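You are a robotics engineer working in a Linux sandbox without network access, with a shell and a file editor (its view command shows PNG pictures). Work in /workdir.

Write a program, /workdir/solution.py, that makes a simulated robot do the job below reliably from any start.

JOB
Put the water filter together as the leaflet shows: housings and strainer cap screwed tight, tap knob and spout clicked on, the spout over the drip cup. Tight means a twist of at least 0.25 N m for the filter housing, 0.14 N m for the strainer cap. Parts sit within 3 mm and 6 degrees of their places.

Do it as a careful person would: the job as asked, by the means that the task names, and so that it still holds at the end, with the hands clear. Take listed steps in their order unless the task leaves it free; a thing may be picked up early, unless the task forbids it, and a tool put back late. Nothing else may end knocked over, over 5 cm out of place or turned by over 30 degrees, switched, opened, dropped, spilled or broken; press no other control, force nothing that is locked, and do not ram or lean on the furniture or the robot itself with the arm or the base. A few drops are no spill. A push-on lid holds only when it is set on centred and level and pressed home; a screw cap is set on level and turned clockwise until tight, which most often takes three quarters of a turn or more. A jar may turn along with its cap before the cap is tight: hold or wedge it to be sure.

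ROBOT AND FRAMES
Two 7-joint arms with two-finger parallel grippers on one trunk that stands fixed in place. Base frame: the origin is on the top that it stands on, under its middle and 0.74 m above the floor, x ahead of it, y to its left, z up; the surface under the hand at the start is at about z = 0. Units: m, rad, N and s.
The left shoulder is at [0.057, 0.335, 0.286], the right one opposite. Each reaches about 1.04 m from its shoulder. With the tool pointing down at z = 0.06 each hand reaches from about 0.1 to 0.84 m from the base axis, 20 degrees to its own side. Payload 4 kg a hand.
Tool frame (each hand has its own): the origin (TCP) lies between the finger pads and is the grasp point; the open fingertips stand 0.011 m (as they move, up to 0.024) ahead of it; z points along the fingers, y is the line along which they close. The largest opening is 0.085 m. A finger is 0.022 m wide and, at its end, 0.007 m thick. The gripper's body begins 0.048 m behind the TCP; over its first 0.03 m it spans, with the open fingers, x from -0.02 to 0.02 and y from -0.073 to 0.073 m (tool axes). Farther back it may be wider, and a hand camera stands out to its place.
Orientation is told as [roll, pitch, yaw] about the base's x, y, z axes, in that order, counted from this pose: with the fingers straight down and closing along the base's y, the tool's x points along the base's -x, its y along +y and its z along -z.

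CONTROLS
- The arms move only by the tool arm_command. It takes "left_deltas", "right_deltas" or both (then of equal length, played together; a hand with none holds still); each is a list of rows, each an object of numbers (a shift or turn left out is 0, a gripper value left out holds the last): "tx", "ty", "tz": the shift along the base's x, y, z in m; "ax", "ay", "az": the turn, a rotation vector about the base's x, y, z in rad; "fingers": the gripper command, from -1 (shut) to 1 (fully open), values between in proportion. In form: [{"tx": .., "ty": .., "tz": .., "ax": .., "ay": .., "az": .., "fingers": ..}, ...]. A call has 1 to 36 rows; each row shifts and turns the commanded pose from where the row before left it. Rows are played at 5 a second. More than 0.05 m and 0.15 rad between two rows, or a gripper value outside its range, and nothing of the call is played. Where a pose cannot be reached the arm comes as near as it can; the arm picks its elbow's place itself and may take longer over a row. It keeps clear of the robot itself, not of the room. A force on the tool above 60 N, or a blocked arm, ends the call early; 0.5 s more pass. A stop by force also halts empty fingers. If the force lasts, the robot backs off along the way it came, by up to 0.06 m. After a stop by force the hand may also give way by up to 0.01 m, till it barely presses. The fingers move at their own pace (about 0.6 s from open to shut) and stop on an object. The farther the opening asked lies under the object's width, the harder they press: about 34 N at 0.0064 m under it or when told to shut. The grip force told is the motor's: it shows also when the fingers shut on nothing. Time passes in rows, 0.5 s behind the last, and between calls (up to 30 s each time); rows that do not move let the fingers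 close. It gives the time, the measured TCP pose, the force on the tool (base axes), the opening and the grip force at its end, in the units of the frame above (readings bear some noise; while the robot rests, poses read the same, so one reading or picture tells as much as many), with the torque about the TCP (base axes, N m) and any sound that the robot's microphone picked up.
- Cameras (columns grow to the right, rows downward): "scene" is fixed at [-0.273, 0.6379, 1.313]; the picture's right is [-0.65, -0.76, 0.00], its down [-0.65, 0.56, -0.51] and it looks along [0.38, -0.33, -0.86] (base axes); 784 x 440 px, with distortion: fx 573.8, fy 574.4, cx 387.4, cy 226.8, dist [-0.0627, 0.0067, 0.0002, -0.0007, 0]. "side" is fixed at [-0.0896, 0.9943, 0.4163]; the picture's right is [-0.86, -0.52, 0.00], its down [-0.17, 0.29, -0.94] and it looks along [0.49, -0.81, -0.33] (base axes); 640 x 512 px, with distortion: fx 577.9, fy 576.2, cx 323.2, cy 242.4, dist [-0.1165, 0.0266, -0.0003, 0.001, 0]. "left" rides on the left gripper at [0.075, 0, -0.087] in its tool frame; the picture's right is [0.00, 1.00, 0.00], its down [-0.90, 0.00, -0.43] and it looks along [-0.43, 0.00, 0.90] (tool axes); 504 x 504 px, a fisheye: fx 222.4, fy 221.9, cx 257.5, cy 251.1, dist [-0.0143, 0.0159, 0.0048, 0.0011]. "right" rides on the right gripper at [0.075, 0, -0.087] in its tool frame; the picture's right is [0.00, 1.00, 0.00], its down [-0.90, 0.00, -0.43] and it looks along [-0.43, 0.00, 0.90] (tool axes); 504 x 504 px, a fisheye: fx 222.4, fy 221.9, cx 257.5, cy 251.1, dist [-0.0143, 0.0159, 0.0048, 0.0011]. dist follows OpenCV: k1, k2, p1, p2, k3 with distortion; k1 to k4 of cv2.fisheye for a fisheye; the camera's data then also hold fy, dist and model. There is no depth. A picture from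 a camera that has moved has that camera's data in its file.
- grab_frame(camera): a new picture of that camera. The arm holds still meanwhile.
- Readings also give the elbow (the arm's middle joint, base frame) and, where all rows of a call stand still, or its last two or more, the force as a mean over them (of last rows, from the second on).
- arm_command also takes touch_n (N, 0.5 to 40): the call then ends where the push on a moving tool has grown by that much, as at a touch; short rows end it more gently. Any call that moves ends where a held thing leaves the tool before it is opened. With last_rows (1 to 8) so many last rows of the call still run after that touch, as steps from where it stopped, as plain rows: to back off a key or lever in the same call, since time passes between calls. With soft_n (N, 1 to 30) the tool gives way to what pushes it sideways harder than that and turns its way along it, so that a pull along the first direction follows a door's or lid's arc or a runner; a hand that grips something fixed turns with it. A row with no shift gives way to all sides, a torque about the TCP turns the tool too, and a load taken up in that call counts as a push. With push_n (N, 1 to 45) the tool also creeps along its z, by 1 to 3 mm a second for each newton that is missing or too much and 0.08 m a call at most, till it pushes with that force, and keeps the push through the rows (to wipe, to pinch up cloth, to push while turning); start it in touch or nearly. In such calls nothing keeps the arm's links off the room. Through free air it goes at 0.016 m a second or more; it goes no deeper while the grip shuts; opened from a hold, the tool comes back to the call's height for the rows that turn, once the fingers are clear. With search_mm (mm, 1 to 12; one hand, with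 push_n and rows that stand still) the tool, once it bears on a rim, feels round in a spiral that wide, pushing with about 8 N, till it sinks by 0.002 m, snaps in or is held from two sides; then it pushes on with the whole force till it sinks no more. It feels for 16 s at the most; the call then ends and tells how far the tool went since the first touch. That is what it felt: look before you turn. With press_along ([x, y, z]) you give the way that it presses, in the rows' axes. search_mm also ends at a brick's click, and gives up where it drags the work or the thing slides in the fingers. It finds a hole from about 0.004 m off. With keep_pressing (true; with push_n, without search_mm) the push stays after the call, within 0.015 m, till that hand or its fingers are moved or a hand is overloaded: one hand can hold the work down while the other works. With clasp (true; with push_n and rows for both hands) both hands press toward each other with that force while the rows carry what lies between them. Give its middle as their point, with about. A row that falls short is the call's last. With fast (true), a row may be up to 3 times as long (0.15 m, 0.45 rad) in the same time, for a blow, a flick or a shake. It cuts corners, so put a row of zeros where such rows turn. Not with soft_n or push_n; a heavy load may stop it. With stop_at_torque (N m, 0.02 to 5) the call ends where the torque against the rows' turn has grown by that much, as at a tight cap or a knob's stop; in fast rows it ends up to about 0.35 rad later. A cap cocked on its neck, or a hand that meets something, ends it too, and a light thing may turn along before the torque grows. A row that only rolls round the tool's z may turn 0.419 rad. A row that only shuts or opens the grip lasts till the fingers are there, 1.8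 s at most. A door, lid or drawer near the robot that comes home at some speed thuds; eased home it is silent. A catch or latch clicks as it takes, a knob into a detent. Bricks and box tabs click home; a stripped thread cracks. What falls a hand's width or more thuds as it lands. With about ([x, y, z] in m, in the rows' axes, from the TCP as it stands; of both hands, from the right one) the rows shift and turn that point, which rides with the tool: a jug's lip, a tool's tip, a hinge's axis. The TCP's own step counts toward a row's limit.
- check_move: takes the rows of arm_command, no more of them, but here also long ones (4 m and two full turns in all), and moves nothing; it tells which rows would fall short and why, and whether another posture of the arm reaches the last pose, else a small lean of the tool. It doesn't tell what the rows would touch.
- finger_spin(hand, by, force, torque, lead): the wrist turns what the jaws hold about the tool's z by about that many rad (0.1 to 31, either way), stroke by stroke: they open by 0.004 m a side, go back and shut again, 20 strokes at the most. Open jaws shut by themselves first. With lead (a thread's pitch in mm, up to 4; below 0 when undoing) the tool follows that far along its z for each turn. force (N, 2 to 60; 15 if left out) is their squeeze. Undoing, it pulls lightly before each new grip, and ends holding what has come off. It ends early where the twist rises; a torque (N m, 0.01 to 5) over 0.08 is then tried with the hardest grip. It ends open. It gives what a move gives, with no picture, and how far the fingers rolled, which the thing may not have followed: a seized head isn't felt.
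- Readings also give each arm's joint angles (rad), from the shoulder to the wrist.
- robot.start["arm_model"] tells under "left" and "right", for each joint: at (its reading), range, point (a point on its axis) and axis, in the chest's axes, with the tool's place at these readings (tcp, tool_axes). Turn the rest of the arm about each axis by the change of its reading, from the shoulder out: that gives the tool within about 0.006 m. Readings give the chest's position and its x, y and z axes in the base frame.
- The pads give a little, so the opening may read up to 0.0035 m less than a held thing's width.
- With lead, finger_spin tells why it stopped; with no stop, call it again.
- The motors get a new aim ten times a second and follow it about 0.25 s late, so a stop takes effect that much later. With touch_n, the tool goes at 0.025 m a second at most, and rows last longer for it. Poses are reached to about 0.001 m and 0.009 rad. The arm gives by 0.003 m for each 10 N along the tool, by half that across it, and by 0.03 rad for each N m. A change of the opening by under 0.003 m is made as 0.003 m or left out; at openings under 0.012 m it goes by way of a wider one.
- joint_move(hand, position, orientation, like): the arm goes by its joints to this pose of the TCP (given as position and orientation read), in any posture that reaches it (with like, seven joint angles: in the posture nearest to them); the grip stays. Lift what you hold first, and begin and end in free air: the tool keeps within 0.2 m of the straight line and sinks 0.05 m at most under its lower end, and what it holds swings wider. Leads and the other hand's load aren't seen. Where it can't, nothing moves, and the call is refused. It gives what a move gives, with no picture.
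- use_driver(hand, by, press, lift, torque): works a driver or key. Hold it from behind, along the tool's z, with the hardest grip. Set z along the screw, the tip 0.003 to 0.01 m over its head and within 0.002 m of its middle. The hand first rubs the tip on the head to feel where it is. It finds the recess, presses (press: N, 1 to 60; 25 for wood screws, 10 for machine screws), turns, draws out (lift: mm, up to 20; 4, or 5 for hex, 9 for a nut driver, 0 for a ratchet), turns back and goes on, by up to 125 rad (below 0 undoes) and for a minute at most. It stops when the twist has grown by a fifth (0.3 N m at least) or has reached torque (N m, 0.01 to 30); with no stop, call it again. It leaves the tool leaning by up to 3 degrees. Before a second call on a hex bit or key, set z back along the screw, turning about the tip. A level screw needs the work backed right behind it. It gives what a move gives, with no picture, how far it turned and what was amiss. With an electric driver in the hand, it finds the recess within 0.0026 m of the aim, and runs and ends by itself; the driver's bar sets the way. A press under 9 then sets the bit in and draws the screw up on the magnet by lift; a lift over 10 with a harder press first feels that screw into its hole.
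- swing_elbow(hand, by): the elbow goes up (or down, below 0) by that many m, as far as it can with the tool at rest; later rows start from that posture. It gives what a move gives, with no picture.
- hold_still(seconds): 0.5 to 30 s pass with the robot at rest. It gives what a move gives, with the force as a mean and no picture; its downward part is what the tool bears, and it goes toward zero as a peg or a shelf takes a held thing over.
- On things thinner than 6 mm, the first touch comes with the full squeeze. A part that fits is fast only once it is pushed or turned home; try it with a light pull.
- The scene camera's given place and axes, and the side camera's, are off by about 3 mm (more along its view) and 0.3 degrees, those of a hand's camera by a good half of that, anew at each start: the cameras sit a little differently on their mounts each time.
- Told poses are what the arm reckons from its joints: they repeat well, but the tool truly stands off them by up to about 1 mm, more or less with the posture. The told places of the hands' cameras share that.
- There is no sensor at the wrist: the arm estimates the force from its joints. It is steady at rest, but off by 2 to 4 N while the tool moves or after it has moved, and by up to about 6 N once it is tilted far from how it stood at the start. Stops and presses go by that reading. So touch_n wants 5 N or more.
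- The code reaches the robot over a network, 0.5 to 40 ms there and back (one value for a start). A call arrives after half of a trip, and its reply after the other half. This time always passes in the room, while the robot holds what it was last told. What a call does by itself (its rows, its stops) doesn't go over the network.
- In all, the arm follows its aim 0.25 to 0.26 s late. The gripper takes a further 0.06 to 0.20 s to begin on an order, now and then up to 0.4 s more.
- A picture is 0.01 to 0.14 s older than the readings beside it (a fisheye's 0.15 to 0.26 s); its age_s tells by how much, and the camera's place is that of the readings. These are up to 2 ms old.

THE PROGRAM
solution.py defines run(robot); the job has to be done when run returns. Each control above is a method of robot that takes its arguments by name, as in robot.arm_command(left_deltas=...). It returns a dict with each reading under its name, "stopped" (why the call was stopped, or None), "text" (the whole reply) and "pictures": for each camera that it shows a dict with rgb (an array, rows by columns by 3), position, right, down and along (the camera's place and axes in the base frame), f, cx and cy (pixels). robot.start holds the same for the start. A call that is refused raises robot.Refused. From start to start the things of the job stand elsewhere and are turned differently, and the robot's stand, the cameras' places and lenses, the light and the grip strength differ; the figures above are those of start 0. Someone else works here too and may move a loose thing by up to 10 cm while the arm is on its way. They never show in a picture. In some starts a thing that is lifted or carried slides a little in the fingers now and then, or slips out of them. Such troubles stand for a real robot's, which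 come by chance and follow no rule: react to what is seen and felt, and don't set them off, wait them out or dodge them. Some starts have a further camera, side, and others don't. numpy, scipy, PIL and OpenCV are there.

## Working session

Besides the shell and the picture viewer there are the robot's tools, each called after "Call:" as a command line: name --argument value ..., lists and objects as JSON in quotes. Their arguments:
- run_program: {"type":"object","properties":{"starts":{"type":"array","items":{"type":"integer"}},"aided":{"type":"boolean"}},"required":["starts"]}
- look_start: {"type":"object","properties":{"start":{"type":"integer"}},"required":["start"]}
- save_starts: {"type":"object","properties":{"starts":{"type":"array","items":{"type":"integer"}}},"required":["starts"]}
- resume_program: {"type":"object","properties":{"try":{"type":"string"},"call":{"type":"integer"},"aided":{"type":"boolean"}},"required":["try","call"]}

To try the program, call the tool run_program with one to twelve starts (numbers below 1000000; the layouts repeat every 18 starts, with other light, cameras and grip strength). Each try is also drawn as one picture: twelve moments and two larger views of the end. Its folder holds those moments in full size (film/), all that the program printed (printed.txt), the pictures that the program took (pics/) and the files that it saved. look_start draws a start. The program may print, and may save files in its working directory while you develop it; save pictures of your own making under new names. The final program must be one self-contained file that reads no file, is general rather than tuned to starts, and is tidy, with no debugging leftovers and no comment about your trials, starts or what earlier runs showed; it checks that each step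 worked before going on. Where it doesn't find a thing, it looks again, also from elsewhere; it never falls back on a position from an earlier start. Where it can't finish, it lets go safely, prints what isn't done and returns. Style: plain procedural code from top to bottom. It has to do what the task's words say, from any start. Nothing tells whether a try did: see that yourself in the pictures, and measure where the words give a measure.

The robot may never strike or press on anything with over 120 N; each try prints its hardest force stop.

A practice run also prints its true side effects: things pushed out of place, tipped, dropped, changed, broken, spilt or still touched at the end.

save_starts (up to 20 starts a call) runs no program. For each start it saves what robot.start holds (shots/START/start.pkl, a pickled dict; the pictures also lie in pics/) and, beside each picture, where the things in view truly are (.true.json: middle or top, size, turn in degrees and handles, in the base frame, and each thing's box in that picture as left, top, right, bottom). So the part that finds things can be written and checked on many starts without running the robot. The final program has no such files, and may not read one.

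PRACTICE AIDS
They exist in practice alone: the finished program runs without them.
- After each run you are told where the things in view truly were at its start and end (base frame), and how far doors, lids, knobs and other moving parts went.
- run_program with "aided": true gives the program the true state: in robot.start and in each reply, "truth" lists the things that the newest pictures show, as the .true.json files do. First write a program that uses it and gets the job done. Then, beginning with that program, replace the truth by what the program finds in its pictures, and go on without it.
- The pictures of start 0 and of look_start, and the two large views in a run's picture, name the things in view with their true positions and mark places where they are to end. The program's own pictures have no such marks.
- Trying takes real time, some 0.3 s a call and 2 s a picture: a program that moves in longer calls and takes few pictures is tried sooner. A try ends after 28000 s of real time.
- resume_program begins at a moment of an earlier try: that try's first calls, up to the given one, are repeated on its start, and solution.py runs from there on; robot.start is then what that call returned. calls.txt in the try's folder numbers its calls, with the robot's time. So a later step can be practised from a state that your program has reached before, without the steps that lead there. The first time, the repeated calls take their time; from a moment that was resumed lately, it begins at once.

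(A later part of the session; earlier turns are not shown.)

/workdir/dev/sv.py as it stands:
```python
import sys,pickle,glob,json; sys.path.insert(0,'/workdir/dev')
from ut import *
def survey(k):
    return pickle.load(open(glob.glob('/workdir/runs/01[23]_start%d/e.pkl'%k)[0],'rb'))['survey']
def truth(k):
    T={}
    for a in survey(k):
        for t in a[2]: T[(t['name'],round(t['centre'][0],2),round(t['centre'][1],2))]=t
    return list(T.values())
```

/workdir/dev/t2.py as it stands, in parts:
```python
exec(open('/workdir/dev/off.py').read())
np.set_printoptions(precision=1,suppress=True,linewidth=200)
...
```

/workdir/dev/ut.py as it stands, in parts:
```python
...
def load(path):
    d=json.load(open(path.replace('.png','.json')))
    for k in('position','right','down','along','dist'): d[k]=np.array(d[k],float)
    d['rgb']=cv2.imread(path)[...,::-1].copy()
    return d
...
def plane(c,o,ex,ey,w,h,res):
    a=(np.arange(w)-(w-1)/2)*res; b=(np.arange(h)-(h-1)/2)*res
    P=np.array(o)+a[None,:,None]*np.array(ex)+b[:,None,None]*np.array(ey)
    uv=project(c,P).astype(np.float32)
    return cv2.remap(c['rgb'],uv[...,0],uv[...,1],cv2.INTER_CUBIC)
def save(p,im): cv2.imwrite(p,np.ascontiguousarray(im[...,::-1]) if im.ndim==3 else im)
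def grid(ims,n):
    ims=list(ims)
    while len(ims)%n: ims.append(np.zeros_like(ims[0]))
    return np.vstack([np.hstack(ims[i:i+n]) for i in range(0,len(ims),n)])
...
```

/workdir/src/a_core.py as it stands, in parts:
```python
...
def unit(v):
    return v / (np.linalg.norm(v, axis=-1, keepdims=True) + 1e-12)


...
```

```bash
cd /workdir; cat dev/crop.py; grep -A18 -- '---- 15' dev/all.txt | grep -i 'hous\|strainer'; grep 'mesh' dev/all.txt; python3 dev/crop.py 15:housing 0:mesh 15:mesh 1:mesh 3:mesh 2>&1 | tail -3
```

```text
import sys; sys.path.insert(0,'/workdir/dev')
from sv import *
def crops(k,name,n=4,size=.075,px=150):
    out=[]
    for t in truth(k):
        if name not in t['name']: continue
        V=[]
        for c,_,_ in survey(k):
            uv=project(c,t['centre']); d=np.array(t['centre'])-c['position']; D=np.linalg.norm(d)
            if np.hypot(*(uv-252))<230 and (uv[1]<255 or (uv[1]<290 and abs(uv[0]-257)>40)): V.append((D,c,d/D))
        V.sort(key=lambda v:v[0])
        for i in range(n):
            if i>=len(V): out.append(np.zeros((px,px,3),np.uint8)); continue
            D,c,d=V[i]; ex=np.cross(d,[0,0,1]); ex/=np.linalg.norm(ex); ey=np.cross(d,ex)
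            im=plane(c,t['centre'],ex,ey,px,px,2*size/px).copy()
            if i==0: cv2.putText(im,str(k),(2,12),0,.45,(255,0,0))
            out.append(im)
    return out
if __name__=='__main__':
    ims=[]
    for a in sys.argv[1:]:
        k,name=a.split(':'); ims+=crops(int(k),name,size=.075 if name in('housing','spout','sedi','carbon','mineral') else .04)
    save('/workdir/dev/a.png',grid(ims,12))
   filter housing [0.341, 0.226, 0.03] [0.054, 0.054, 0.106] -82.0 90 
   filter housing [0.432, -0.41, 0.057] [0.054, 0.054, 0.106] -90.0 0 
   filter housing [0.451, 0.125, 0.057] [0.054, 0.054, 0.106] 16.0 0 
   mesh strainer [0.526, 0.124, 0.016] [0.017, 0.017, 0.032] -124.0 0 
   strainer cap [0.063, 0.071, 0.015] [0.036, 0.036, 0.03] 144.0 0 
   mesh strainer [0.392, 0.526, 0.016] [0.017, 0.017, 0.032] -93.0 0 
   mesh strainer [0.173, 0.455, 0.008] [0.017, 0.017, 0.032] -114.0 90 
   mesh strainer [0.326, 0.118, 0.02] [0.017, 0.017, 0.032] 24.0 0 
   mesh strainer [0.454, 0.096, 0.02] [0.017, 0.017, 0.032] -42.0 0 
   mesh strainer [0.521, 0.227, 0.016] [0.017, 0.017, 0.032] 33.0 0 
   mesh strainer [0.552, 0.222, 0.016] [0.017, 0.017, 0.032] 22.0 0 
   mesh strainer [0.392, -0.021, 0.016] [0.017, 0.017, 0.032] -121.0 0 
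   mesh strainer [0.472, 0.455, 0.016] [0.017, 0.017, 0.032] -25.0 0 
   mesh strainer [0.297, 0.201, 0.02] [0.017, 0.017, 0.032] 171.0 0 
   mesh strainer [0.342, 0.039, 0.016] [0.017, 0.017, 0.032] 174.0 0 
   mesh strainer [0.29, 0.339, 0.016] [0.017, 0.017, 0.032] 178.0 0 
   mesh strainer [0.442, 0.194, 0.02] [0.017, 0.017, 0.032] -121.0 0 
   mesh strainer [0.087, 0.104, 0.016] [0.017, 0.017, 0.032] 129.0 0 
   mesh strainer [0.249, 0.035, 0.02] [0.017, 0.017, 0.032] 19.0 0 
   mesh strainer [0.236, 0.023, 0.02] [0.017, 0.017, 0.032] -131.0 0 
   mesh strainer [0.526, 0.124, 0.016] [0.017, 0.017, 0.032] -124.0 0 
   mesh strainer [0.172, -0.103, 0.016] [0.017, 0.017, 0.032] -5.0 0 
   mesh strainer [0.059, -0.129, 0.016] [0.017, 0.017, 0.032] 74.0 0 
```

View /workdir/dev/a.png

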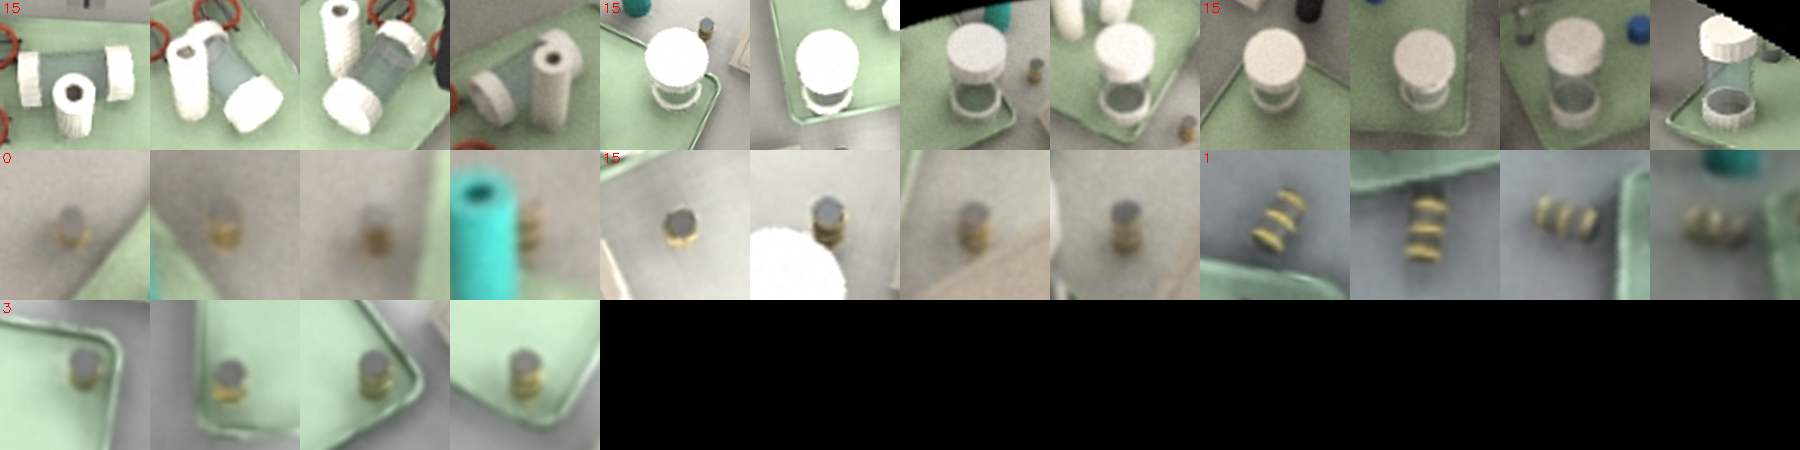

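```bash
cd /workdir; cat > dev/t3.py <<'EOF'
exec(open('/workdir/dev/off.py').read())
from ut import plane
import ut
name=sys.argv[1]; size=float(sys.argv[2]); L=[]
for f in sorted(glob.glob('/workdir/runs/*/e*.pkl')):
    try: D=pickle.load(open(f,'rb'))
    except Exception as e: continue
    if not isinstance(D,dict): continue
    for key,a in D.items():
        if not isinstance(a,list): continue
        for e in a:
            if not isinstance(e,tuple) or len(e)!=3 or not e[2]: continue
            c=e[0]
            for t in e[2]:
                if name in t['name']:
                    for k in('position','right','down','along','dist'): c[k]=np.array(c[k],float)
                    d=np.array(t['centre'])-c['position']; 
                    L.append((np.linalg.norm(d),f,key,c,t))
L.sort(key=lambda l:l[0]); ims=[]
for D,f,key,c,t in L[:int(sys.argv[3])]:
    d=unit(np.array(t['centre'])-c['position']); ex=unit(np.cross(d,Z)); ey=np.cross(d,ex)
    im=plane(c,t['centre'],ex,ey,200,200,2*size/200).copy(); cv2.putText(im,'%s %s %.2f'%(f[14:25],key[:5],D),(2,12),0,.4,(255,0,0)); ims.append(im)
save('/workdir/dev/a.png',grid(ims,8))
EOF
python3 dev/t3.py mesh .03 24
```

```text
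(no output)
```

View /workdir/dev/a.png

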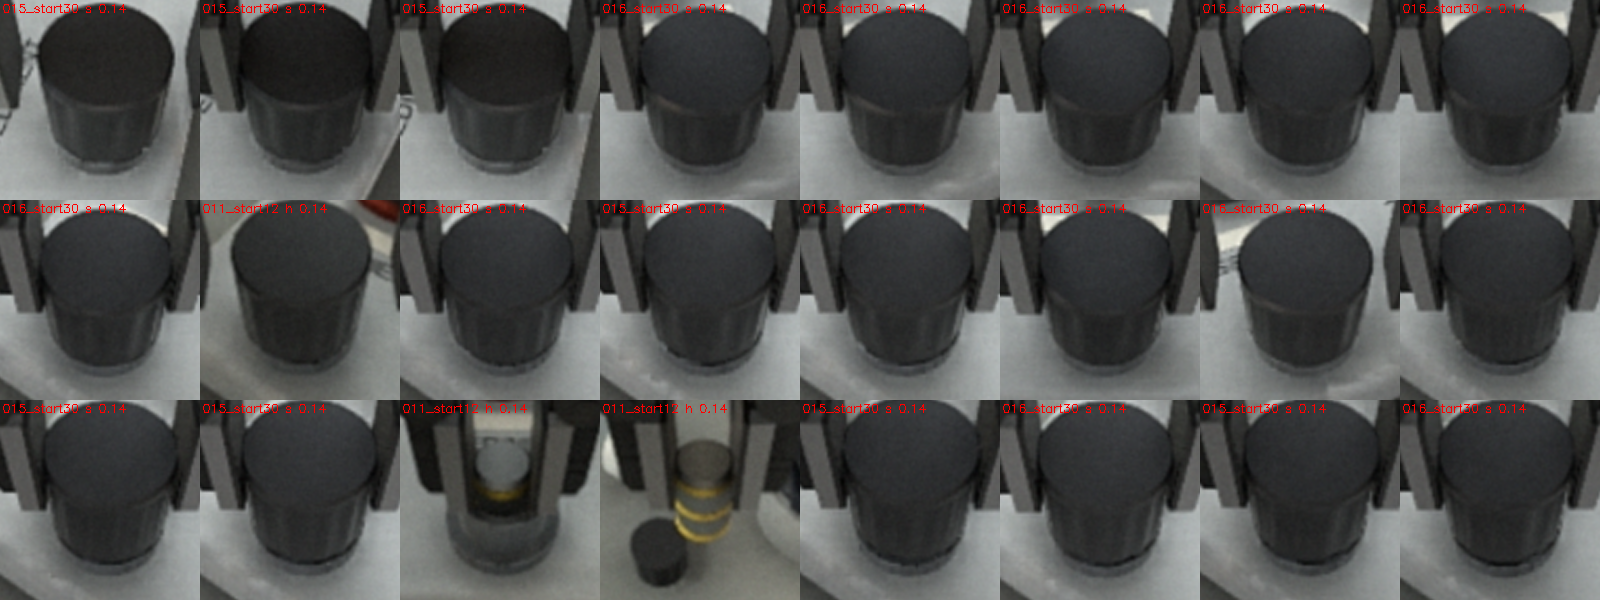

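```bash
cd /workdir; sed -i "s/if name in t\['name'\]:/if name in t['name'] and not (name=='mesh' and any('cap' in u['name'] and np.linalg.norm(np.subtract(u['centre'],t['centre']))<.05 for u in e[2])):/" dev/t3.py; python3 dev/t3.py mesh .025 24
```

```text
(no output)
```

View /workdir/dev/a.png

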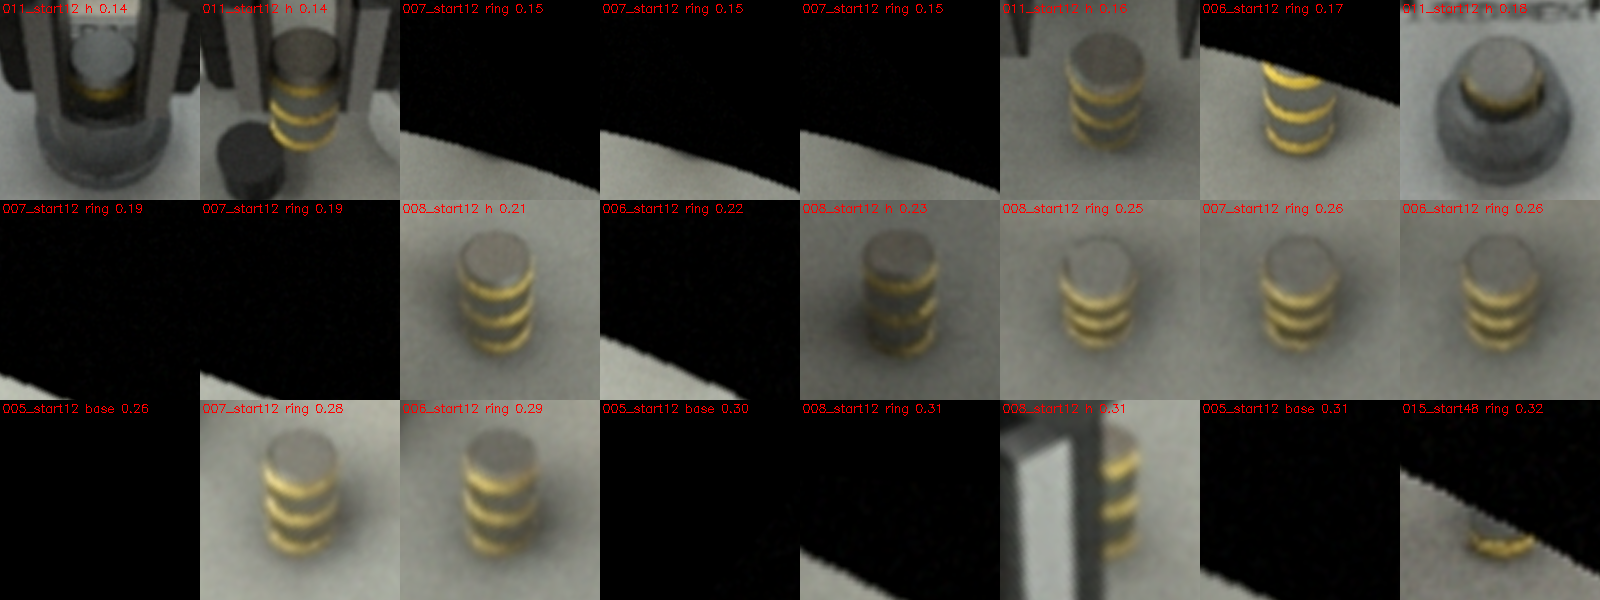

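```bash
cd /workdir; ls runs | tr '\n' ' '; cat dev/e13.py; for r in 009_start12 010_start12 011_start12; do echo == $r; grep -i 'spin' runs/$r/printed.txt | cut -c1-420 | head -8; done; echo; cut -c1-260 runs/017_start*/printed.txt | head -50
```

```text
002_start0 003_start0 004_start0 005_start12 006_start12 007_start12 008_start12 009_start12 010_start12 011_start12 012_start0 012_start1 012_start13 012_start14 012_start15 012_start8 013_start10 013_start11 013_start12 013_start16 013_start17 013_start2 013_start3 013_start4 013_start5 013_start6 013_start7 013_start9 014_start12 015_start12 015_start30 015_start48 016_start12 016_start30 017_start12 def pr(tag,h):
    r=S.last; print(tag,r['time'],r[h+'_position'],r[h+'_orientation'],np.round(r[h+'_joint angles'],2).tolist(),r['stopped'] or '')
def main(robot):
    init(robot); load_arms(robot.start); h=S.h='left'; jm('right',[.3,-.45,.4],down(-2))
    s=B12(-.12,.0335)+up(.16); y=yaw_for_q7(h,s,-1.5); jm(h,s,down(y)); pr('start',h)
    for k in range(3):
        cmd(h,[dict(az=-.4)]*7); pr('fw',h); cmd(h,[dict(az=.4)]*7); pr('bw',h)
    jm(h,s,down(y)); pr('start',h)
    for k in range(2):
        cmd(h,[dict(az=-.4,tz=-.0002)]*7); pr('fwz',h); cmd(h,[dict(az=.4)]*7); pr('bw',h)
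    jm(h,s,down(y)); pr('start',h)
    for k in range(2):
        cmd(h,[dict(az=-.14)]*20); pr('fws',h); cmd(h,[dict(az=.14)]*20); pr('bws',h)
    y=yaw_for_q7(h,s,-2.6); jm(h,s,down(y)); pr('start',h)
    for k in range(2):
        cmd(h,[dict(az=-.4)]*13); pr('fwl',h); cmd(h,[dict(az=.4)]*13); pr('bwl',h)
    jm(h,s,down(y)); pr('start',h)
    for k in range(2):
        jm(h,s,down(y-5.2)); pr('jfw',h); jm(h,s,down(y)); pr('jbw',h)
    y=yaw_for_q7(h,s,-.5); jm(h,s,down(y)); pr('start',h)
    S.last=robot.finger_spin(hand=h,by=6,force=30,lead=3); pr('spin',h); print(S.last['strokes'])
== 009_start12
== 010_start12
spin p [0.377, -0.0197, 0.1494] o [0.009, 0.002, 1.173] F [-1.8, 0.3, 0.3] Tz -0.11 w 0.0673 0.0 {'fingers rolled': 7.994, 'strokes': 4} 
== 011_start12
spin p [0.3752, -0.0201, 0.1485] o [-0.003, 0.0, -1.161] F [-1.0, 1.0, -0.1] Tz -0.04 w 0.0508 0.0 {'fingers rolled': 4.992, 'strokes': 2} 
spin p [0.3761, -0.0206, 0.1477] o [0.002, -0.004, 0.138] F [-0.8, 0.1, -0.6] Tz 0.04 w 0.0508 0.0 {'fingers rolled': 4.992, 'strokes': 3} 
spin p [0.3776, -0.0198, 0.1476] o [-0.005, -0.007, 1.443] F [-1.2, 0.8, 0.7] Tz -0.03 w 0.0508 0.0 {'fingers rolled': 4.992, 'strokes': 3} 
spin p [0.2922, -0.0205, 0.0837] o [0.0, 0.0, -0.801] F [1.9, -0.5, -0.6] Tz 0.09 w 0.0526 0.1 {'fingers rolled': 1.396, 'strokes': 2} 
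spin p [0.291, -0.0191, 0.0835] o [-0.002, 0.002, -0.794] F [1.7, -0.8, -2.1] Tz -0.09 w 0.0536 0.1 {'fingers rolled': 1.396, 'strokes': 2} 
spin p [0.2917, -0.0197, 0.0828] o [0.003, -0.002, -0.803] F [1.0, -2.3, -0.9] Tz -0.04 w 0.0536 0.2 {'fingers rolled': 1.396, 'strokes': 2} 
spin p [0.2916, -0.0199, 0.0821] o [-0.002, 0.0, -0.796] F [1.6, -0.4, -1.1] Tz 0.08 w 0.0518 0.0 {'fingers rolled': 1.396, 'strokes': 2} 
spin p [0.2918, -0.0202, 0.0816] o [0.002, -0.003, -0.806] F [1.1, -0.4, 0.3] Tz 0.01 w 0.0536 0.1 {'fingers rolled': 1.396, 'strokes': 2} 

start 15.9 [0.3756, -0.02, 0.1597] [0.0, -0.004, -2.442] [0.84, 0.53, 0.02, 1.65, -0.01, 0.96, -1.52] 
fw 18.7 [0.3753, -0.0197, 0.1598] [-0.004, 0.003, 1.038] [0.16, 0.92, -1.29, 1.63, 0.91, 1.31, 0.5] 
bw 21.1 [0.3755, -0.0201, 0.1601] [0.004, -0.002, -2.44] [1.35, 0.63, 0.82, 1.67, -0.52, 1.07, -1.07] 
fw 23.6 [0.3756, -0.0199, 0.1595] [-0.006, 0.0, 1.039] [0.17, 0.92, -1.28, 1.63, 0.92, 1.31, 0.5] 
bw 26.1 [0.3756, -0.02, 0.1602] [0.002, -0.002, -2.436] [1.35, 0.63, 0.82, 1.67, -0.52, 1.07, -1.08] 
fw 28.5 [0.3766, -0.0195, 0.1607] [-0.002, 0.004, 1.037] [0.16, 0.92, -1.28, 1.62, 0.91, 1.31, 0.51] 
bw 30.9 [0.3755, -0.0196, 0.1603] [-0.002, -0.004, -2.438] [1.35, 0.63, 0.82, 1.67, -0.51, 1.08, -1.08] 
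start 33.6 [0.3757, -0.02, 0.16] [-0.002, 0.002, -2.443] [0.84, 0.53, 0.01, 1.65, -0.0, 0.97, -1.53] 
fwz 36.4 [0.3758, -0.0191, 0.1584] [-0.002, 0.0, 1.035] [0.16, 0.92, -1.28, 1.62, 0.92, 1.31, 0.51] 
bw 38.8 [0.3753, -0.0196, 0.1582] [0.001, -0.003, -2.438] [1.35, 0.63, 0.82, 1.67, -0.52, 1.06, -1.07] 
fwz 41.4 [0.3756, -0.0197, 0.1571] [-0.004, 0.0, 1.037] [0.16, 0.92, -1.28, 1.63, 0.92, 1.3, 0.5] 
bw 43.9 [0.3761, -0.02, 0.1571] [0.005, 0.0, -2.44] [1.35, 0.63, 0.82, 1.68, -0.52, 1.06, -1.07] 
start 46.7 [0.3757, -0.0198, 0.16] [-0.002, 0.003, -2.442] [0.84, 0.53, 0.01, 1.65, -0.0, 0.97, -1.53] 
fws 51.2 [0.3762, -0.02, 0.1607] [0.003, -0.002, 1.037] [0.4, 0.64, -0.7, 1.62, 0.46, 1.05, 0.87] 
bws 55.7 [0.3756, -0.0202, 0.1603] [-0.004, -0.004, -2.442] [0.85, 0.53, 0.02, 1.64, -0.02, 0.97, -1.52] 
fws 60.2 [0.3751, -0.0201, 0.1602] [0.002, -0.004, 1.04] [0.39, 0.65, -0.71, 1.63, 0.47, 1.05, 0.86] 
bws 64.7 [0.3752, -0.0203, 0.16] [0.003, -0.002, -2.442] [0.86, 0.53, 0.04, 1.65, -0.02, 0.96, -1.52] 
start 68.4 [0.3756, -0.0204, 0.1595] [0.005, 0.0, -1.401] [0.87, 0.53, 0.05, 1.65, -0.02, 0.96, -2.56] 
fwl 73.5 [0.3754, -0.0194, 0.1596] [-0.005, 0.0, -0.314] [0.14, 1.03, -1.44, 1.62, 1.03, 1.43, 1.77] 
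bwl 78.0 [0.3752, -0.0199, 0.1598] [0.007, 0.0, -1.395] [1.59, 0.95, 1.45, 1.68, -0.96, 1.4, -1.75] 
fwl 82.4 [0.3759, -0.0196, 0.1603] [-0.007, -0.002, -0.314] [0.14, 1.02, -1.42, 1.62, 1.02, 1.41, 1.78] 
bwl 86.9 [0.3751, -0.0207, 0.1604] [0.003, 0.003, -1.395] [1.57, 0.89, 1.36, 1.67, -0.89, 1.34, -1.8] 
split 2
start 91.7 [0.3754, -0.0199, 0.1599] [0.0, 0.0, -1.396] [0.85, 0.53, 0.03, 1.65, -0.02, 0.96, -2.56] 
jfw 107.2 [0.3754, -0.0201, 0.1604] [-0.004, -0.002, -0.316] [0.79, 0.53, -0.06, 1.65, 0.03, 0.96, 2.59] 
jbw 122.7 [0.3753, -0.0205, 0.16] [0.004, 0.0, -1.396] [0.87, 0.53, 0.05, 1.65, -0.03, 0.96, -2.56] 
jfw 138.2 [0.3758, -0.0197, 0.1603] [-0.002, -0.002, -0.316] [0.79, 0.53, -0.06, 1.65, 0.04, 0.96, 2.59] 
jbw 153.7 [0.3757, -0.0204, 0.1597] [0.002, -0.001, -1.396] [0.87, 0.53, 0.05, 1.65, -0.03, 0.96, -2.55] 
start 160.3 [0.3757, -0.0202, 0.16] [0.003, -0.004, 2.794] [0.81, 0.53, -0.03, 1.64, 0.01, 0.97, -0.5] 
spin 162.9 [0.3754, -0.0205, 0.1599] [-0.003, 0.0, 2.794] [0.82, 0.53, -0.03, 1.64, 0.02, 0.97, -0.51] the jaws are shut, and hold nothing
0
```

```bash
cd /workdir; cat dev/e12.py | cut -c1-260; cut -c1-200 runs/016_start12/printed.txt | tail -32;  cut -c1-200 runs/016_start30/printed.txt | tail -22
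```

```text
import os
def sh(tag,r,h):
    extra={k:v for k,v in r.items() if not k.startswith(('left_','right_','chest','stopped')) and k not in('text','truth','pictures','time') and 'joints allow' not in k}
    print(tag,'z %.4f yaw %.3f'%(r[h+'_position'][2],r[h+'_orientation'][2]),'F',r[h+'_ft_force'],'Tz',r[h+'_torque'][2],'w',r[h+'_gripper_width'],extra or '',(r['stopped'] or '')[:70])
def A(robot):
    h=S.h='right'; jm('left',[.3,.5,.4],down(-2))
    a=np.array([np.cos(np.radians(10)),np.sin(np.radians(10)),0]); f=np.array([.385,-.555,.004])+.040*a
    n=np.cross(EZ,a); ax=EZ*np.cos(.035)-a*np.sin(.035); R=frame(-ax,-n)
    if R[:,0]@a<0: R=frame(-ax,n)
    p=f+ax*(.092+tip(.01))-.003*a
    jm(h,p+up(.12),R); grip(h,.04); move(h,p+ax*.06); shot(h,'sp'); move(h,p,step=.02); show('grip',grip(h,0),h); shot(h,'sp'); move(h,p+ax*.03,step=.01); move(h,p+up(.13)); print(tr(shot(h,'sp'),'spout'))
    s=B12(.13,.0415); R=down(np.pi); o=up(.092+tip(.01))-.003*EX
    jm(h,s+o+up(.13),R); move(h,s+o+up(.06)); shot(h,'sp'); show('set',move(h,s+o+up(.03),step=.003,touch_n=6),h); print(tr(shot(h,'sp'),'spout'))
    for F in(10,20,30):
        r=cmd(h,[{}]*6,push_n=F); sh('push',r,h); print(tr(shot(h,'sp'),'spout'))
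    p=pose(h)[0]; sh('pull',move(h,p+up(.012),step=.002,touch_n=20),h); print(tr(shot(h,'sp'),'spout'))
    grip(h,.04); move(h,p+up(.15)); print(tr(shot(h,'sp'),'spout'))
    c=np.array([.353,-.514,0]); R=down(-1.57-.2); jm(h,c+up(.3),R); grip(h,.045); move(h,c+up(.07)); move(h,c+up(.009+tip(.032))); show('grip',grip(h,0.02),h); move(h,c+up(.25)); print(tr(shot(h,'k'),'knob'))
    s=B12(.04,-.0505); jm(h,s+up(.25),down(0)); move(h,s+up(.055+.005+tip(.032))); shot(h,'k')
    show('set',move(h,s+up(.055),step=.003,touch_n=6),h); print(tr(shot(h,'k'),'knob'))
    for F in(10,20,30):
        r=cmd(h,[{}]*6,push_n=F); sh('push',r,h); print(tr(shot(h,'k'),'knob'))
    p=pose(h)[0]; sh('pull',move(h,p+up(.012),step=.002,touch_n=20),h); print(tr(shot(h,'k'),'knob'))
    grip(h,.05); move(h,s+up(.25)); print(tr(shot(h,'k'),'knob'))
def screw(h,s,y0,span,pitch,w,name,zt):
    tot=0; done=False
    for k in range(16):
        T=tr(shot(h,'s'),name); z=T[0][2]; near=z<=zt; print(T)
        n=int(round(span/(.1 if near else .4)))
        if not near:
            r=cmd(h,[dict(az=-span/n,tz=-pitch*span/n/6.283)]*n,stop_at_torque=.7); tot+=span; sh('turn %.1f'%(tot),r,h)
        else:
            L=[]
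            for i in range(0,n,2):
                r=cmd(h,[dict(az=-span/n,tz=-pitch*span/n/6.283)]*2,stop_at_torque=.7); tot+=2*span/n; L.append(r[h+'_torque'][2])
                if r['stopped'] or abs(r[h+'_torque'][2])>.45 or 'heard' in r: break
            print('slow %.1f'%tot,L)
        if r['stopped'] or abs(r[h+'_torque'][2])>.45 or 'heard' in r:
            sh('rest',settle(),h); T=shot(h,'s'); print(tr(T,'base'),tr(T,name))
            for i in range(14):
                sh('more',cmd(h,[dict(az=-.03),{},{}]),h)
                if i%4==1: T=shot(h,'s'); print(tr(T,'base'),tr(T,name))
            break
        grip(h,w+.008); p=pose(h)[0]; cmd(h,rows_to(*pose(h),[s[0],s[1],p[2]],down(y0),n=int(np.ceil(span/.14)))); grip(h,w-.01)
    grip(h,w+.012); print(tr(shot(h,'s'),name)); move(h,s+up(.25))
def B(robot):
    jm('left',[.3,.5,.4],down(-2))
    h=S.h='right'; c=np.array([.087,.104,0]); R=down(-1.57)
    jm(h,[.2,0,.3],R); jm(h,c+up(.2),R); grip(h,.03); move(h,c+up(.07)); move(h,c+up(.022+.024)); show('grip',grip(h,0),h); move(h,c+up(.2))
    s=B12(-.12,-.0505); jm(h,s+up(.2),down(0)); move(h,s+up(.062+.046)); show('set',move(h,s+up(.078),step=.003,touch_n=5),h)
    grip(h,.03); move(h,s+up(.2))
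    c=np.array([.115,.045,0]); jm(h,c+up(.2),R); grip(h,.048); move(h,c+up(.012+.023)); show('grip',grip(h,0.02),h); move(h,c+up(.2)); print(tr(shot(h,'h'),'cap'))
    jm(h,s+up(.2),down(.6)); move(h,s+up(.07+.035)); show('set',move(h,s+up(.075),step=.003,touch_n=6),h)
    screw(h,s,.6,2.4,.002,.036,'cap',.060)
def C(robot):
    h=S.h='right'; jm('left',[.3,.5,.4],down(-2))
    c=np.array([.25,.172-.025,0]); R=down(0)
    jm(h,c+up(.2),R); grip(h,.016); move(h,c+up(.06));  move(h,c+up(.0125+.024)); show('grip',grip(h,0),h)
    move(h,c+up(.16)); s=B12(-.12,.0335)+[-.025,0,0]; R=down(-1.57)
    jm(h,s+up(.16),R); move(h,s+up(.058+.024)); move(h,s+up(.07),step=.002,touch_n=5)
    grip(h,.014); move(h,s+up(.1)); print(tr(shot(h,'ring'),'ring')); s=B12(-.12,.0335); move(h,s+up(.2))
    c=np.array([.321,.172,.004]); R=down(0)
    jm(h,c+up(.22),R); grip(h,.05); move(h,c+up(.095-.005)); grip(h,.025); move(h,c+up(.24))
    jm(h,s+up(.24),down(-1.57)); move(h,s+up(.058+.09)); move(h,s+up(.030+.09),step=.003,touch_n=6); grip(h,.05); move(h,s+up(.25))
    jm('right',[.3,-.45,.4],down(-2))
    h=S.h='left'; a=np.array([np.cos(1.29),np.sin(1.29),0]); g=np.array([.562,.169,.027])+.043*a
    y=np.cross(EZ,a); R=frame(-a-EZ,y)
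    if R[2,0]<0: R=frame(-a-EZ,-y)
    p=g+R[:,2]*(.013-tip(.054))
    jm(h,p-.1*R[:,2]+up(.1),R); grip(h,.075); move(h,p-.06*R[:,2]); move(h,p,step=.02); show('grip',grip(h,.04),h); move(h,p+up(.2)); print(tr(shot(h,'h'),'housing'))
    R2=Rot.from_rotvec(np.cross(a,EZ)*np.pi/2).as_matrix()@R
    c=np.array([.55,.3,0]); R2=spin(EZ,-1.3)@R2; p=c+up(.096)+R2[:,2]*(.013-tip(.054))
    jm(h,p+up(.12),R2); print(tr(shot(h,'h'),'housing')); move(h,p+up(.006)); show('set',move(h,p-up(.005),step=.003,touch_n=5),h)
    grip(h,.075); move(h,p-.07*R2[:,2]); T=tr(shot(h,'h'),'housing'); print(T)
    c=np.array(T[0])
    move(h,pose(h)[0]+up(.1)); jm(h,c+up(.15),down(1.57)); move(h,c+up(.053-.020+tip(.054))); show('grip',grip(h,.04),h); move(h,c+up(.25))
    y=yaw_for_q7(h,s+up(.15),-1.5); jm(h,s+up(.28),down(y)); move(h,s+up(.165))
    show('set',move(h,s+up(.14),step=.003,touch_n=6),h)
    screw(h,s,y,2.8,.003,.054,'housing',.096)
def main(robot):
    init(robot); load_arms(robot.start); print(os.getcwd()); k=[k for k in(12,30,48) if abs(0)<1 and os.getcwd().endswith('start%d'%k)]
    {12:C,30:B}[k[0]](robot)
turn 8.4 z 0.1525 yaw 1.038 F [2.9, 4.7, 0.9] Tz -0.02 w 0.0536  
([0.376, -0.02, 0.099], -173.0, 0)
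turn 11.2 z 0.1513 yaw 1.045 F [5.5, 2.4, 2.2] Tz 0.05 w 0.054  
([0.376, -0.02, 0.098], 27.0, 0)
turn 14.0 z 0.1499 yaw 1.046 F [7.5, 11.2, 3.8] Tz 0.0 w 0.0529  
([0.374, -0.02, 0.097], -77.0, 0)
turn 16.8 z 0.1482 yaw 1.045 F [6.9, 11.3, 3.3] Tz -0.03 w 0.054  
([0.371, -0.026, 0.095], 123.0, 0)
slow 19.6 [0.07, -0.01, 0.0, 0.08, 0.1, 0.15, 0.02, -0.04, -0.07, 0.04, -0.1, 0.0, -0.09, 0.01]
([0.371, -0.026, 0.094], -25.0, 0)
slow 20.2 [0.02, 0.09, 0.86]
rest z 0.1483 yaw -3.025 F [4.4, -8.2, 1.5] Tz 0.47 w 0.0536  
([0.337, -0.144, 0.029], -89.0, 0) ([0.369, -0.023, 0.094], -59.0, 0)
more z 0.1483 yaw -3.049 F [4.2, -6.2, 1.7] Tz 0.8 w 0.0536  
more z 0.1483 yaw -3.077 F [4.2, -6.2, 1.5] Tz 0.84 w 0.054  
([0.337, -0.144, 0.029], -89.0, 0) ([0.369, -0.023, 0.094], -60.0, 0)
more z 0.1483 yaw -3.107 F [4.6, -5.4, 1.1] Tz 0.78 w 0.054  
more z 0.1484 yaw -3.136 F [3.7, -9.2, 0.5] Tz 0.74 w 0.054  
more z 0.1485 yaw 3.114 F [4.9, -8.9, 0.3] Tz 0.64 w 0.054  
more z 0.1485 yaw 3.084 F [5.2, -7.0, 0.2] Tz 0.48 w 0.054  
([0.337, -0.143, 0.029], -89.0, 0) ([0.369, -0.023, 0.094], -60.0, 0)
more z 0.1486 yaw 3.048 F [3.4, -7.5, 0.7] Tz 0.38 w 0.0536  
more z 0.1488 yaw 3.014 F [4.3, -8.2, 0.3] Tz 0.58 w 0.0536  
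more z 0.1486 yaw 2.993 F [3.5, -9.5, -0.9] Tz 0.63 w 0.0533  
more z 0.1486 yaw 2.964 F [5.1, -7.7, -0.8] Tz 0.42 w 0.0533  
([0.337, -0.143, 0.029], -89.0, 0) ([0.368, -0.022, 0.094], -61.0, 0)
more z 0.1486 yaw 2.932 F [4.3, -8.2, 0.2] Tz 0.73 w 0.0536  
more z 0.1486 yaw 2.907 F [3.0, -10.3, 0.4] Tz 0.84 w 0.0536  
more z 0.1486 yaw 2.885 F [4.7, -8.1, 0.8] Tz 1.28 w 0.0536  
more z 0.1487 yaw 2.854 F [6.9, -9.6, 0.3] Tz 0.97 w 0.0536  
([0.337, -0.141, 0.029], -88.0, 0) ([0.367, -0.02, 0.094], -61.0, 0)
([0.367, -0.02, 0.094], -61.0, 0)
slow 19.8 [0.45, 0.37, 0.53]
rest z 0.0810 yaw 0.013 F [-2.3, -0.8, 1.1] Tz 0.47 w 0.0356  
([0.341, -0.14, 0.029], -90.0, 0) ([0.291, -0.02, 0.058], -8.0, 0)
more z 0.0810 yaw -0.014 F [-2.2, -1.7, 0.4] Tz 0.53 w 0.0356  
more z 0.0809 yaw -0.049 F [2.2, -1.4, -0.3] Tz 0.63 w 0.0356  
([0.341, -0.14, 0.029], -90.0, 0) ([0.291, -0.02, 0.058], -8.0, 0)
more z 0.0809 yaw -0.075 F [0.5, -1.2, 1.6] Tz 0.42 w 0.0361  
more z 0.0809 yaw -0.108 F [0.5, -0.6, 0.9] Tz 0.48 w 0.0361  
more z 0.0809 yaw -0.138 F [-0.4, -1.1, 0.0] Tz 0.39 w 0.0361  
more z 0.0809 yaw -0.169 F [0.8, -0.8, 0.4] Tz 0.38 w 0.0361  
([0.341, -0.14, 0.029], -90.0, 0) ([0.291, -0.02, 0.058], -8.0, 0)
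more z 0.0809 yaw -0.200 F [0.7, -0.7, 0.3] Tz 0.35 w 0.0361  
more z 0.0809 yaw -0.230 F [-0.9, -1.8, 0.5] Tz 0.36 w 0.0356  
more z 0.0809 yaw -0.260 F [1.7, -3.9, -0.2] Tz 0.47 w 0.0356  
more z 0.0808 yaw -0.295 F [0.2, -2.9, 0.8] Tz 0.43 w 0.0356  
([0.341, -0.14, 0.029], -90.0, 0) ([0.291, -0.02, 0.058], -8.0, 0)
more z 0.0809 yaw -0.327 F [0.2, -3.7, 1.7] Tz 0.36 w 0.0353  
more z 0.0809 yaw -0.352 F [1.7, -3.4, 2.1] Tz 0.43 w 0.0353  
more z 0.0809 yaw -0.380 F [-0.4, -4.3, 1.1] Tz 0.6 w 0.0353  
more z 0.0809 yaw -0.405 F [0.3, -4.0, 0.9] Tz 0.67 w 0.0353  
([0.341, -0.14, 0.029], -90.0, 0) ([0.291, -0.02, 0.058], -8.0, 0)
([0.291, -0.02, 0.058], -8.0, 0)
```

```bash
cd /workdir; cat > dev/t4.py <<'EOF'
exec(open('/workdir/dev/off.py').read())
D=pickle.load(open('/workdir/runs/014_start12/e.pkl','rb')); print({k:len(v) for k,v in D.items()})
ims=[cv2.resize(e[0]['rgb'][110:360,132:382],None,fx=1.6,fy=1.6,interpolation=cv2.INTER_CUBIC) for e in [D['sp'][i] for i in (0,1,2,3,4,-1)]]
E=pickle.load(open('/workdir/runs/007_start12/'+[f for f in __import__('os').listdir('/workdir/runs/007_start12') if f.endswith('.pkl')][0],'rb'))
ims+=[cv2.resize(e[0]['rgb'][110:360,132:382],None,fx=1.6,fy=1.6,interpolation=cv2.INTER_CUBIC) for e in E['ring'][:6]]
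save('/workdir/dev/a.png',grid(ims,4))
EOF
python3 dev/t4.py; cut -c1-220 runs/014_start12/printed.txt | grep -v '^(\[' | head -20
```

```text
{'sp': 4, 'k': 8, 'c': 5}
[ 0.411 -0.601  0.166]
[ 0.374 -0.553  0.21 ]
[ 0.434 -0.543  0.219]
[ 0.397 -0.521  0.21 ]
grip p [0.3521, -0.5188, 0.0494] o [0.028, -0.023, -1.782] F [-11.6, -2.5, 44.0] Tz -0.12 w 0.0238 17.2  
set p [0.2917, -0.1798, 0.0629] o [-0.003, 0.002, -0.004] F [0.4, -1.6, 1.1] Tz 0.04 w 0.0187 0.2  stopped in row 9 (right hand): the force on the tool changed by as much as was asked; the commanded pose now l
push p [0.2917, -0.1796, 0.0628] o [-0.005, 0.0, -0.004] F [-1.3, -2.5, 12.0] Tz 0.02 w 0.0191 0.9  
push p [0.2916, -0.1797, 0.0627] o [-0.007, 0.0, -0.004] F [-2.4, -3.0, 20.2] Tz 0.02 w 0.0194 1.9  
push p [0.2916, -0.1798, 0.0625] o [-0.007, -0.002, -0.005] F [-3.7, -4.2, 31.3] Tz 0.0 w 0.0205 4.6  
time: 78.3
left_position: [0.2996, 0.5, 0.3998]
left_orientation: [0.0, 0.001, -2.004]
left_ft_force: [-1.1, 1.2, 1.1]
left_mean force: [-1.11, 1.15, 1.15]
left_torque: [-0.19, -0.26, -0.03]
left_gripper_width: 0.0853
left_gripper_force: 0.1
left_joint angles: [-0.698, -0.049, -0.073, 1.609, -0.002, 1.578, -0.513]
left_elbow: [0.0409, 0.3211, 0.7061]
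right_position: [0.2916, -0.1798, 0.0625]Traceback (most recent call last):
  File "/workdir/dev/t4.py", line 3, in <module>
    ims=[cv2.resize(e[0]['rgb'][110:360,132:382],None,fx=1.6,fy=1.6,interpolation=cv2.INTER_CUBIC) for e in [D['sp'][i] for i in (0,1,2,3,4,-1)]]
                                                                                                             ~~~~~~~^^^
IndexError: list index out of range
```

View /workdir/dev/a.png

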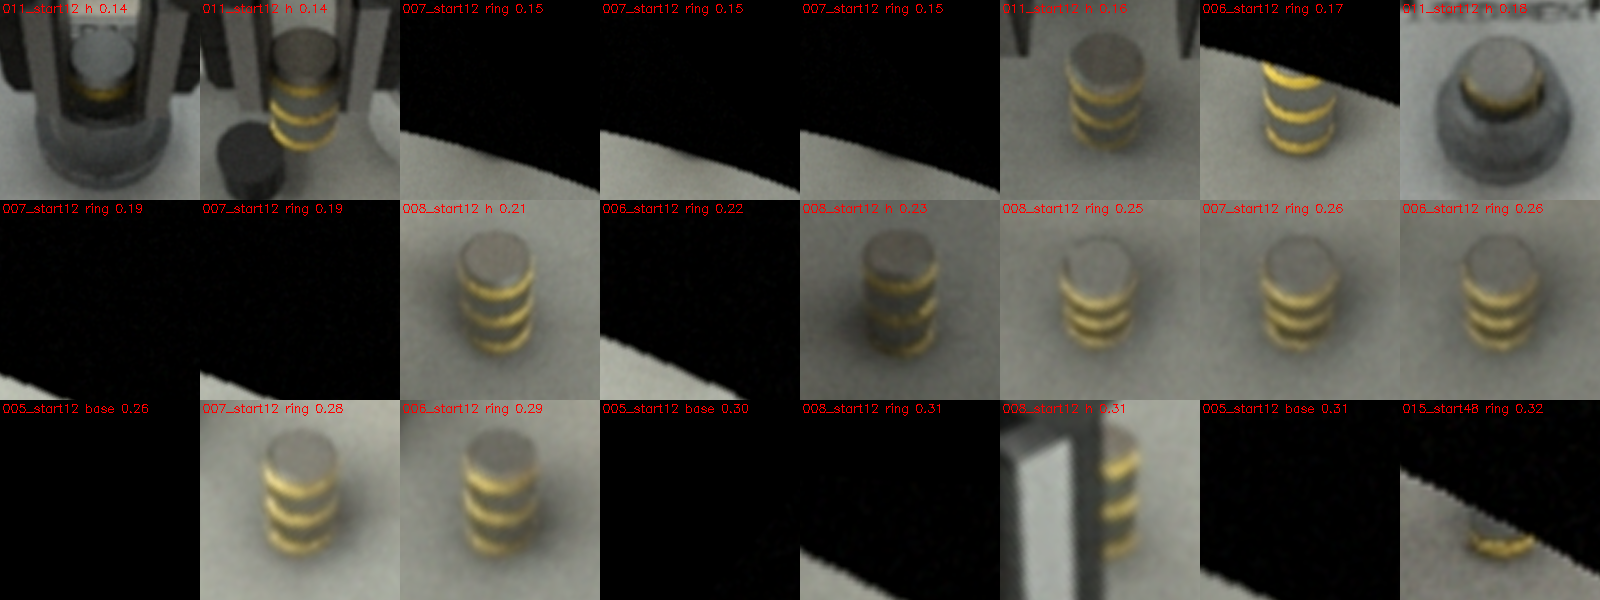

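```bash
cd /workdir; cat > dev/t4.py <<'EOF'
exec(open('/workdir/dev/off.py').read())
D=pickle.load(open('/workdir/runs/015_start12/e.pkl','rb')); print({k:len(v) for k,v in D.items()})
c=lambda e:cv2.resize(e[0]['rgb'][100:350,132:382],None,fx=1.5,fy=1.5,interpolation=cv2.INTER_CUBIC)
ims=[c(e) for e in [D['sp'][i] for i in (0,1,2,3,4,-1)]]+[c(D['k'][i]) for i in (1,-1)]
E=pickle.load(open(glob.glob('/workdir/runs/007_start12/*.pkl')[0],'rb'))
ims+=[c(e) for e in E['ring'][:4]]
save('/workdir/dev/a.png',grid(ims,4))
EOF
python3 dev/t4.py; cut -c1-200 runs/015_start12/printed.txt | head -40
```

```text
{'sp': 10, 'k': 8}
/workdir/runs/015_start12
grip p [0.4171, -0.5494, 0.1194] o [-0.003, 0.035, -2.969] F [1.7, -1.4, 0.2] Tz 0.03 w 0.0101 35.5  
([0.385, -0.555, 0.202], -80.0, 2)
set p [0.3806, -0.2698, 0.1525] o [0.002, 0.0, -3.14] F [0.5, -0.7, 1.8] Tz 0.11 w 0.0101 35.9  stopped in row 11 (right hand): the force on the tool changed by as much as was asked; the commanded pos
([0.346, -0.27, 0.106], -90.0, 0)
push z 0.1523 yaw -3.140 F [0.1, -0.6, 10.4] Tz 0.07 w 0.0101  
([0.347, -0.27, 0.105], -90.0, 0)
push z 0.1515 yaw -3.140 F [-2.4, -0.7, 19.8] Tz 0.03 w 0.0101 {'heard': 'snap'} 
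([0.347, -0.27, 0.104], -90.0, 0)
push z 0.1515 yaw -3.140 F [-4.6, -1.4, 29.7] Tz 0.02 w 0.0101  
([0.347, -0.27, 0.104], -90.0, 0)
pull z 0.1515 yaw -3.142 F [0.6, -1.1, 0.8] Tz 0.05 w 0.0101  stopped in row 2 (right hand): the force on the tool changed by as muc
([0.347, -0.27, 0.104], -90.0, 0)
([0.346, -0.27, 0.104], -90.0, 0)
grip p [0.3531, -0.5142, 0.0323] o [-0.002, 0.004, -1.77] F [1.2, -2.4, 0.5] Tz 0.08 w 0.0317 35.6  
([0.352, -0.515, 0.233], 115.0, 0)
set p [0.2914, -0.1796, 0.0684] o [0.002, 0.0, 0.002] F [-0.2, -1.9, 0.6] Tz 0.02 w 0.0317 35.5  stopped in row 7 (right hand): the force on the tool changed by as much as was asked; the commanded pos
([0.292, -0.18, 0.051], -144.0, 0)
push z 0.0682 yaw 0.000 F [-1.6, -2.9, 11.5] Tz 0.02 w 0.0317  
([0.292, -0.18, 0.051], -144.0, 0)
push z 0.0671 yaw 0.004 F [-5.3, -2.8, 20.9] Tz 0.07 w 0.0317 {'heard': 'snap'} 
([0.292, -0.18, 0.05], -144.0, 0)
push z 0.0654 yaw 0.002 F [-3.9, -2.9, 29.3] Tz 0.06 w 0.0313  
([0.292, -0.18, 0.05], -145.0, 0)
pull z 0.0654 yaw 0.002 F [0.5, -0.6, 1.0] Tz 0.02 w 0.0313  stopped in row 3 (right hand): the force on the tool changed by as muc
([0.292, -0.18, 0.05], -145.0, 0)
([0.292, -0.18, 0.05], -145.0, 0)
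```

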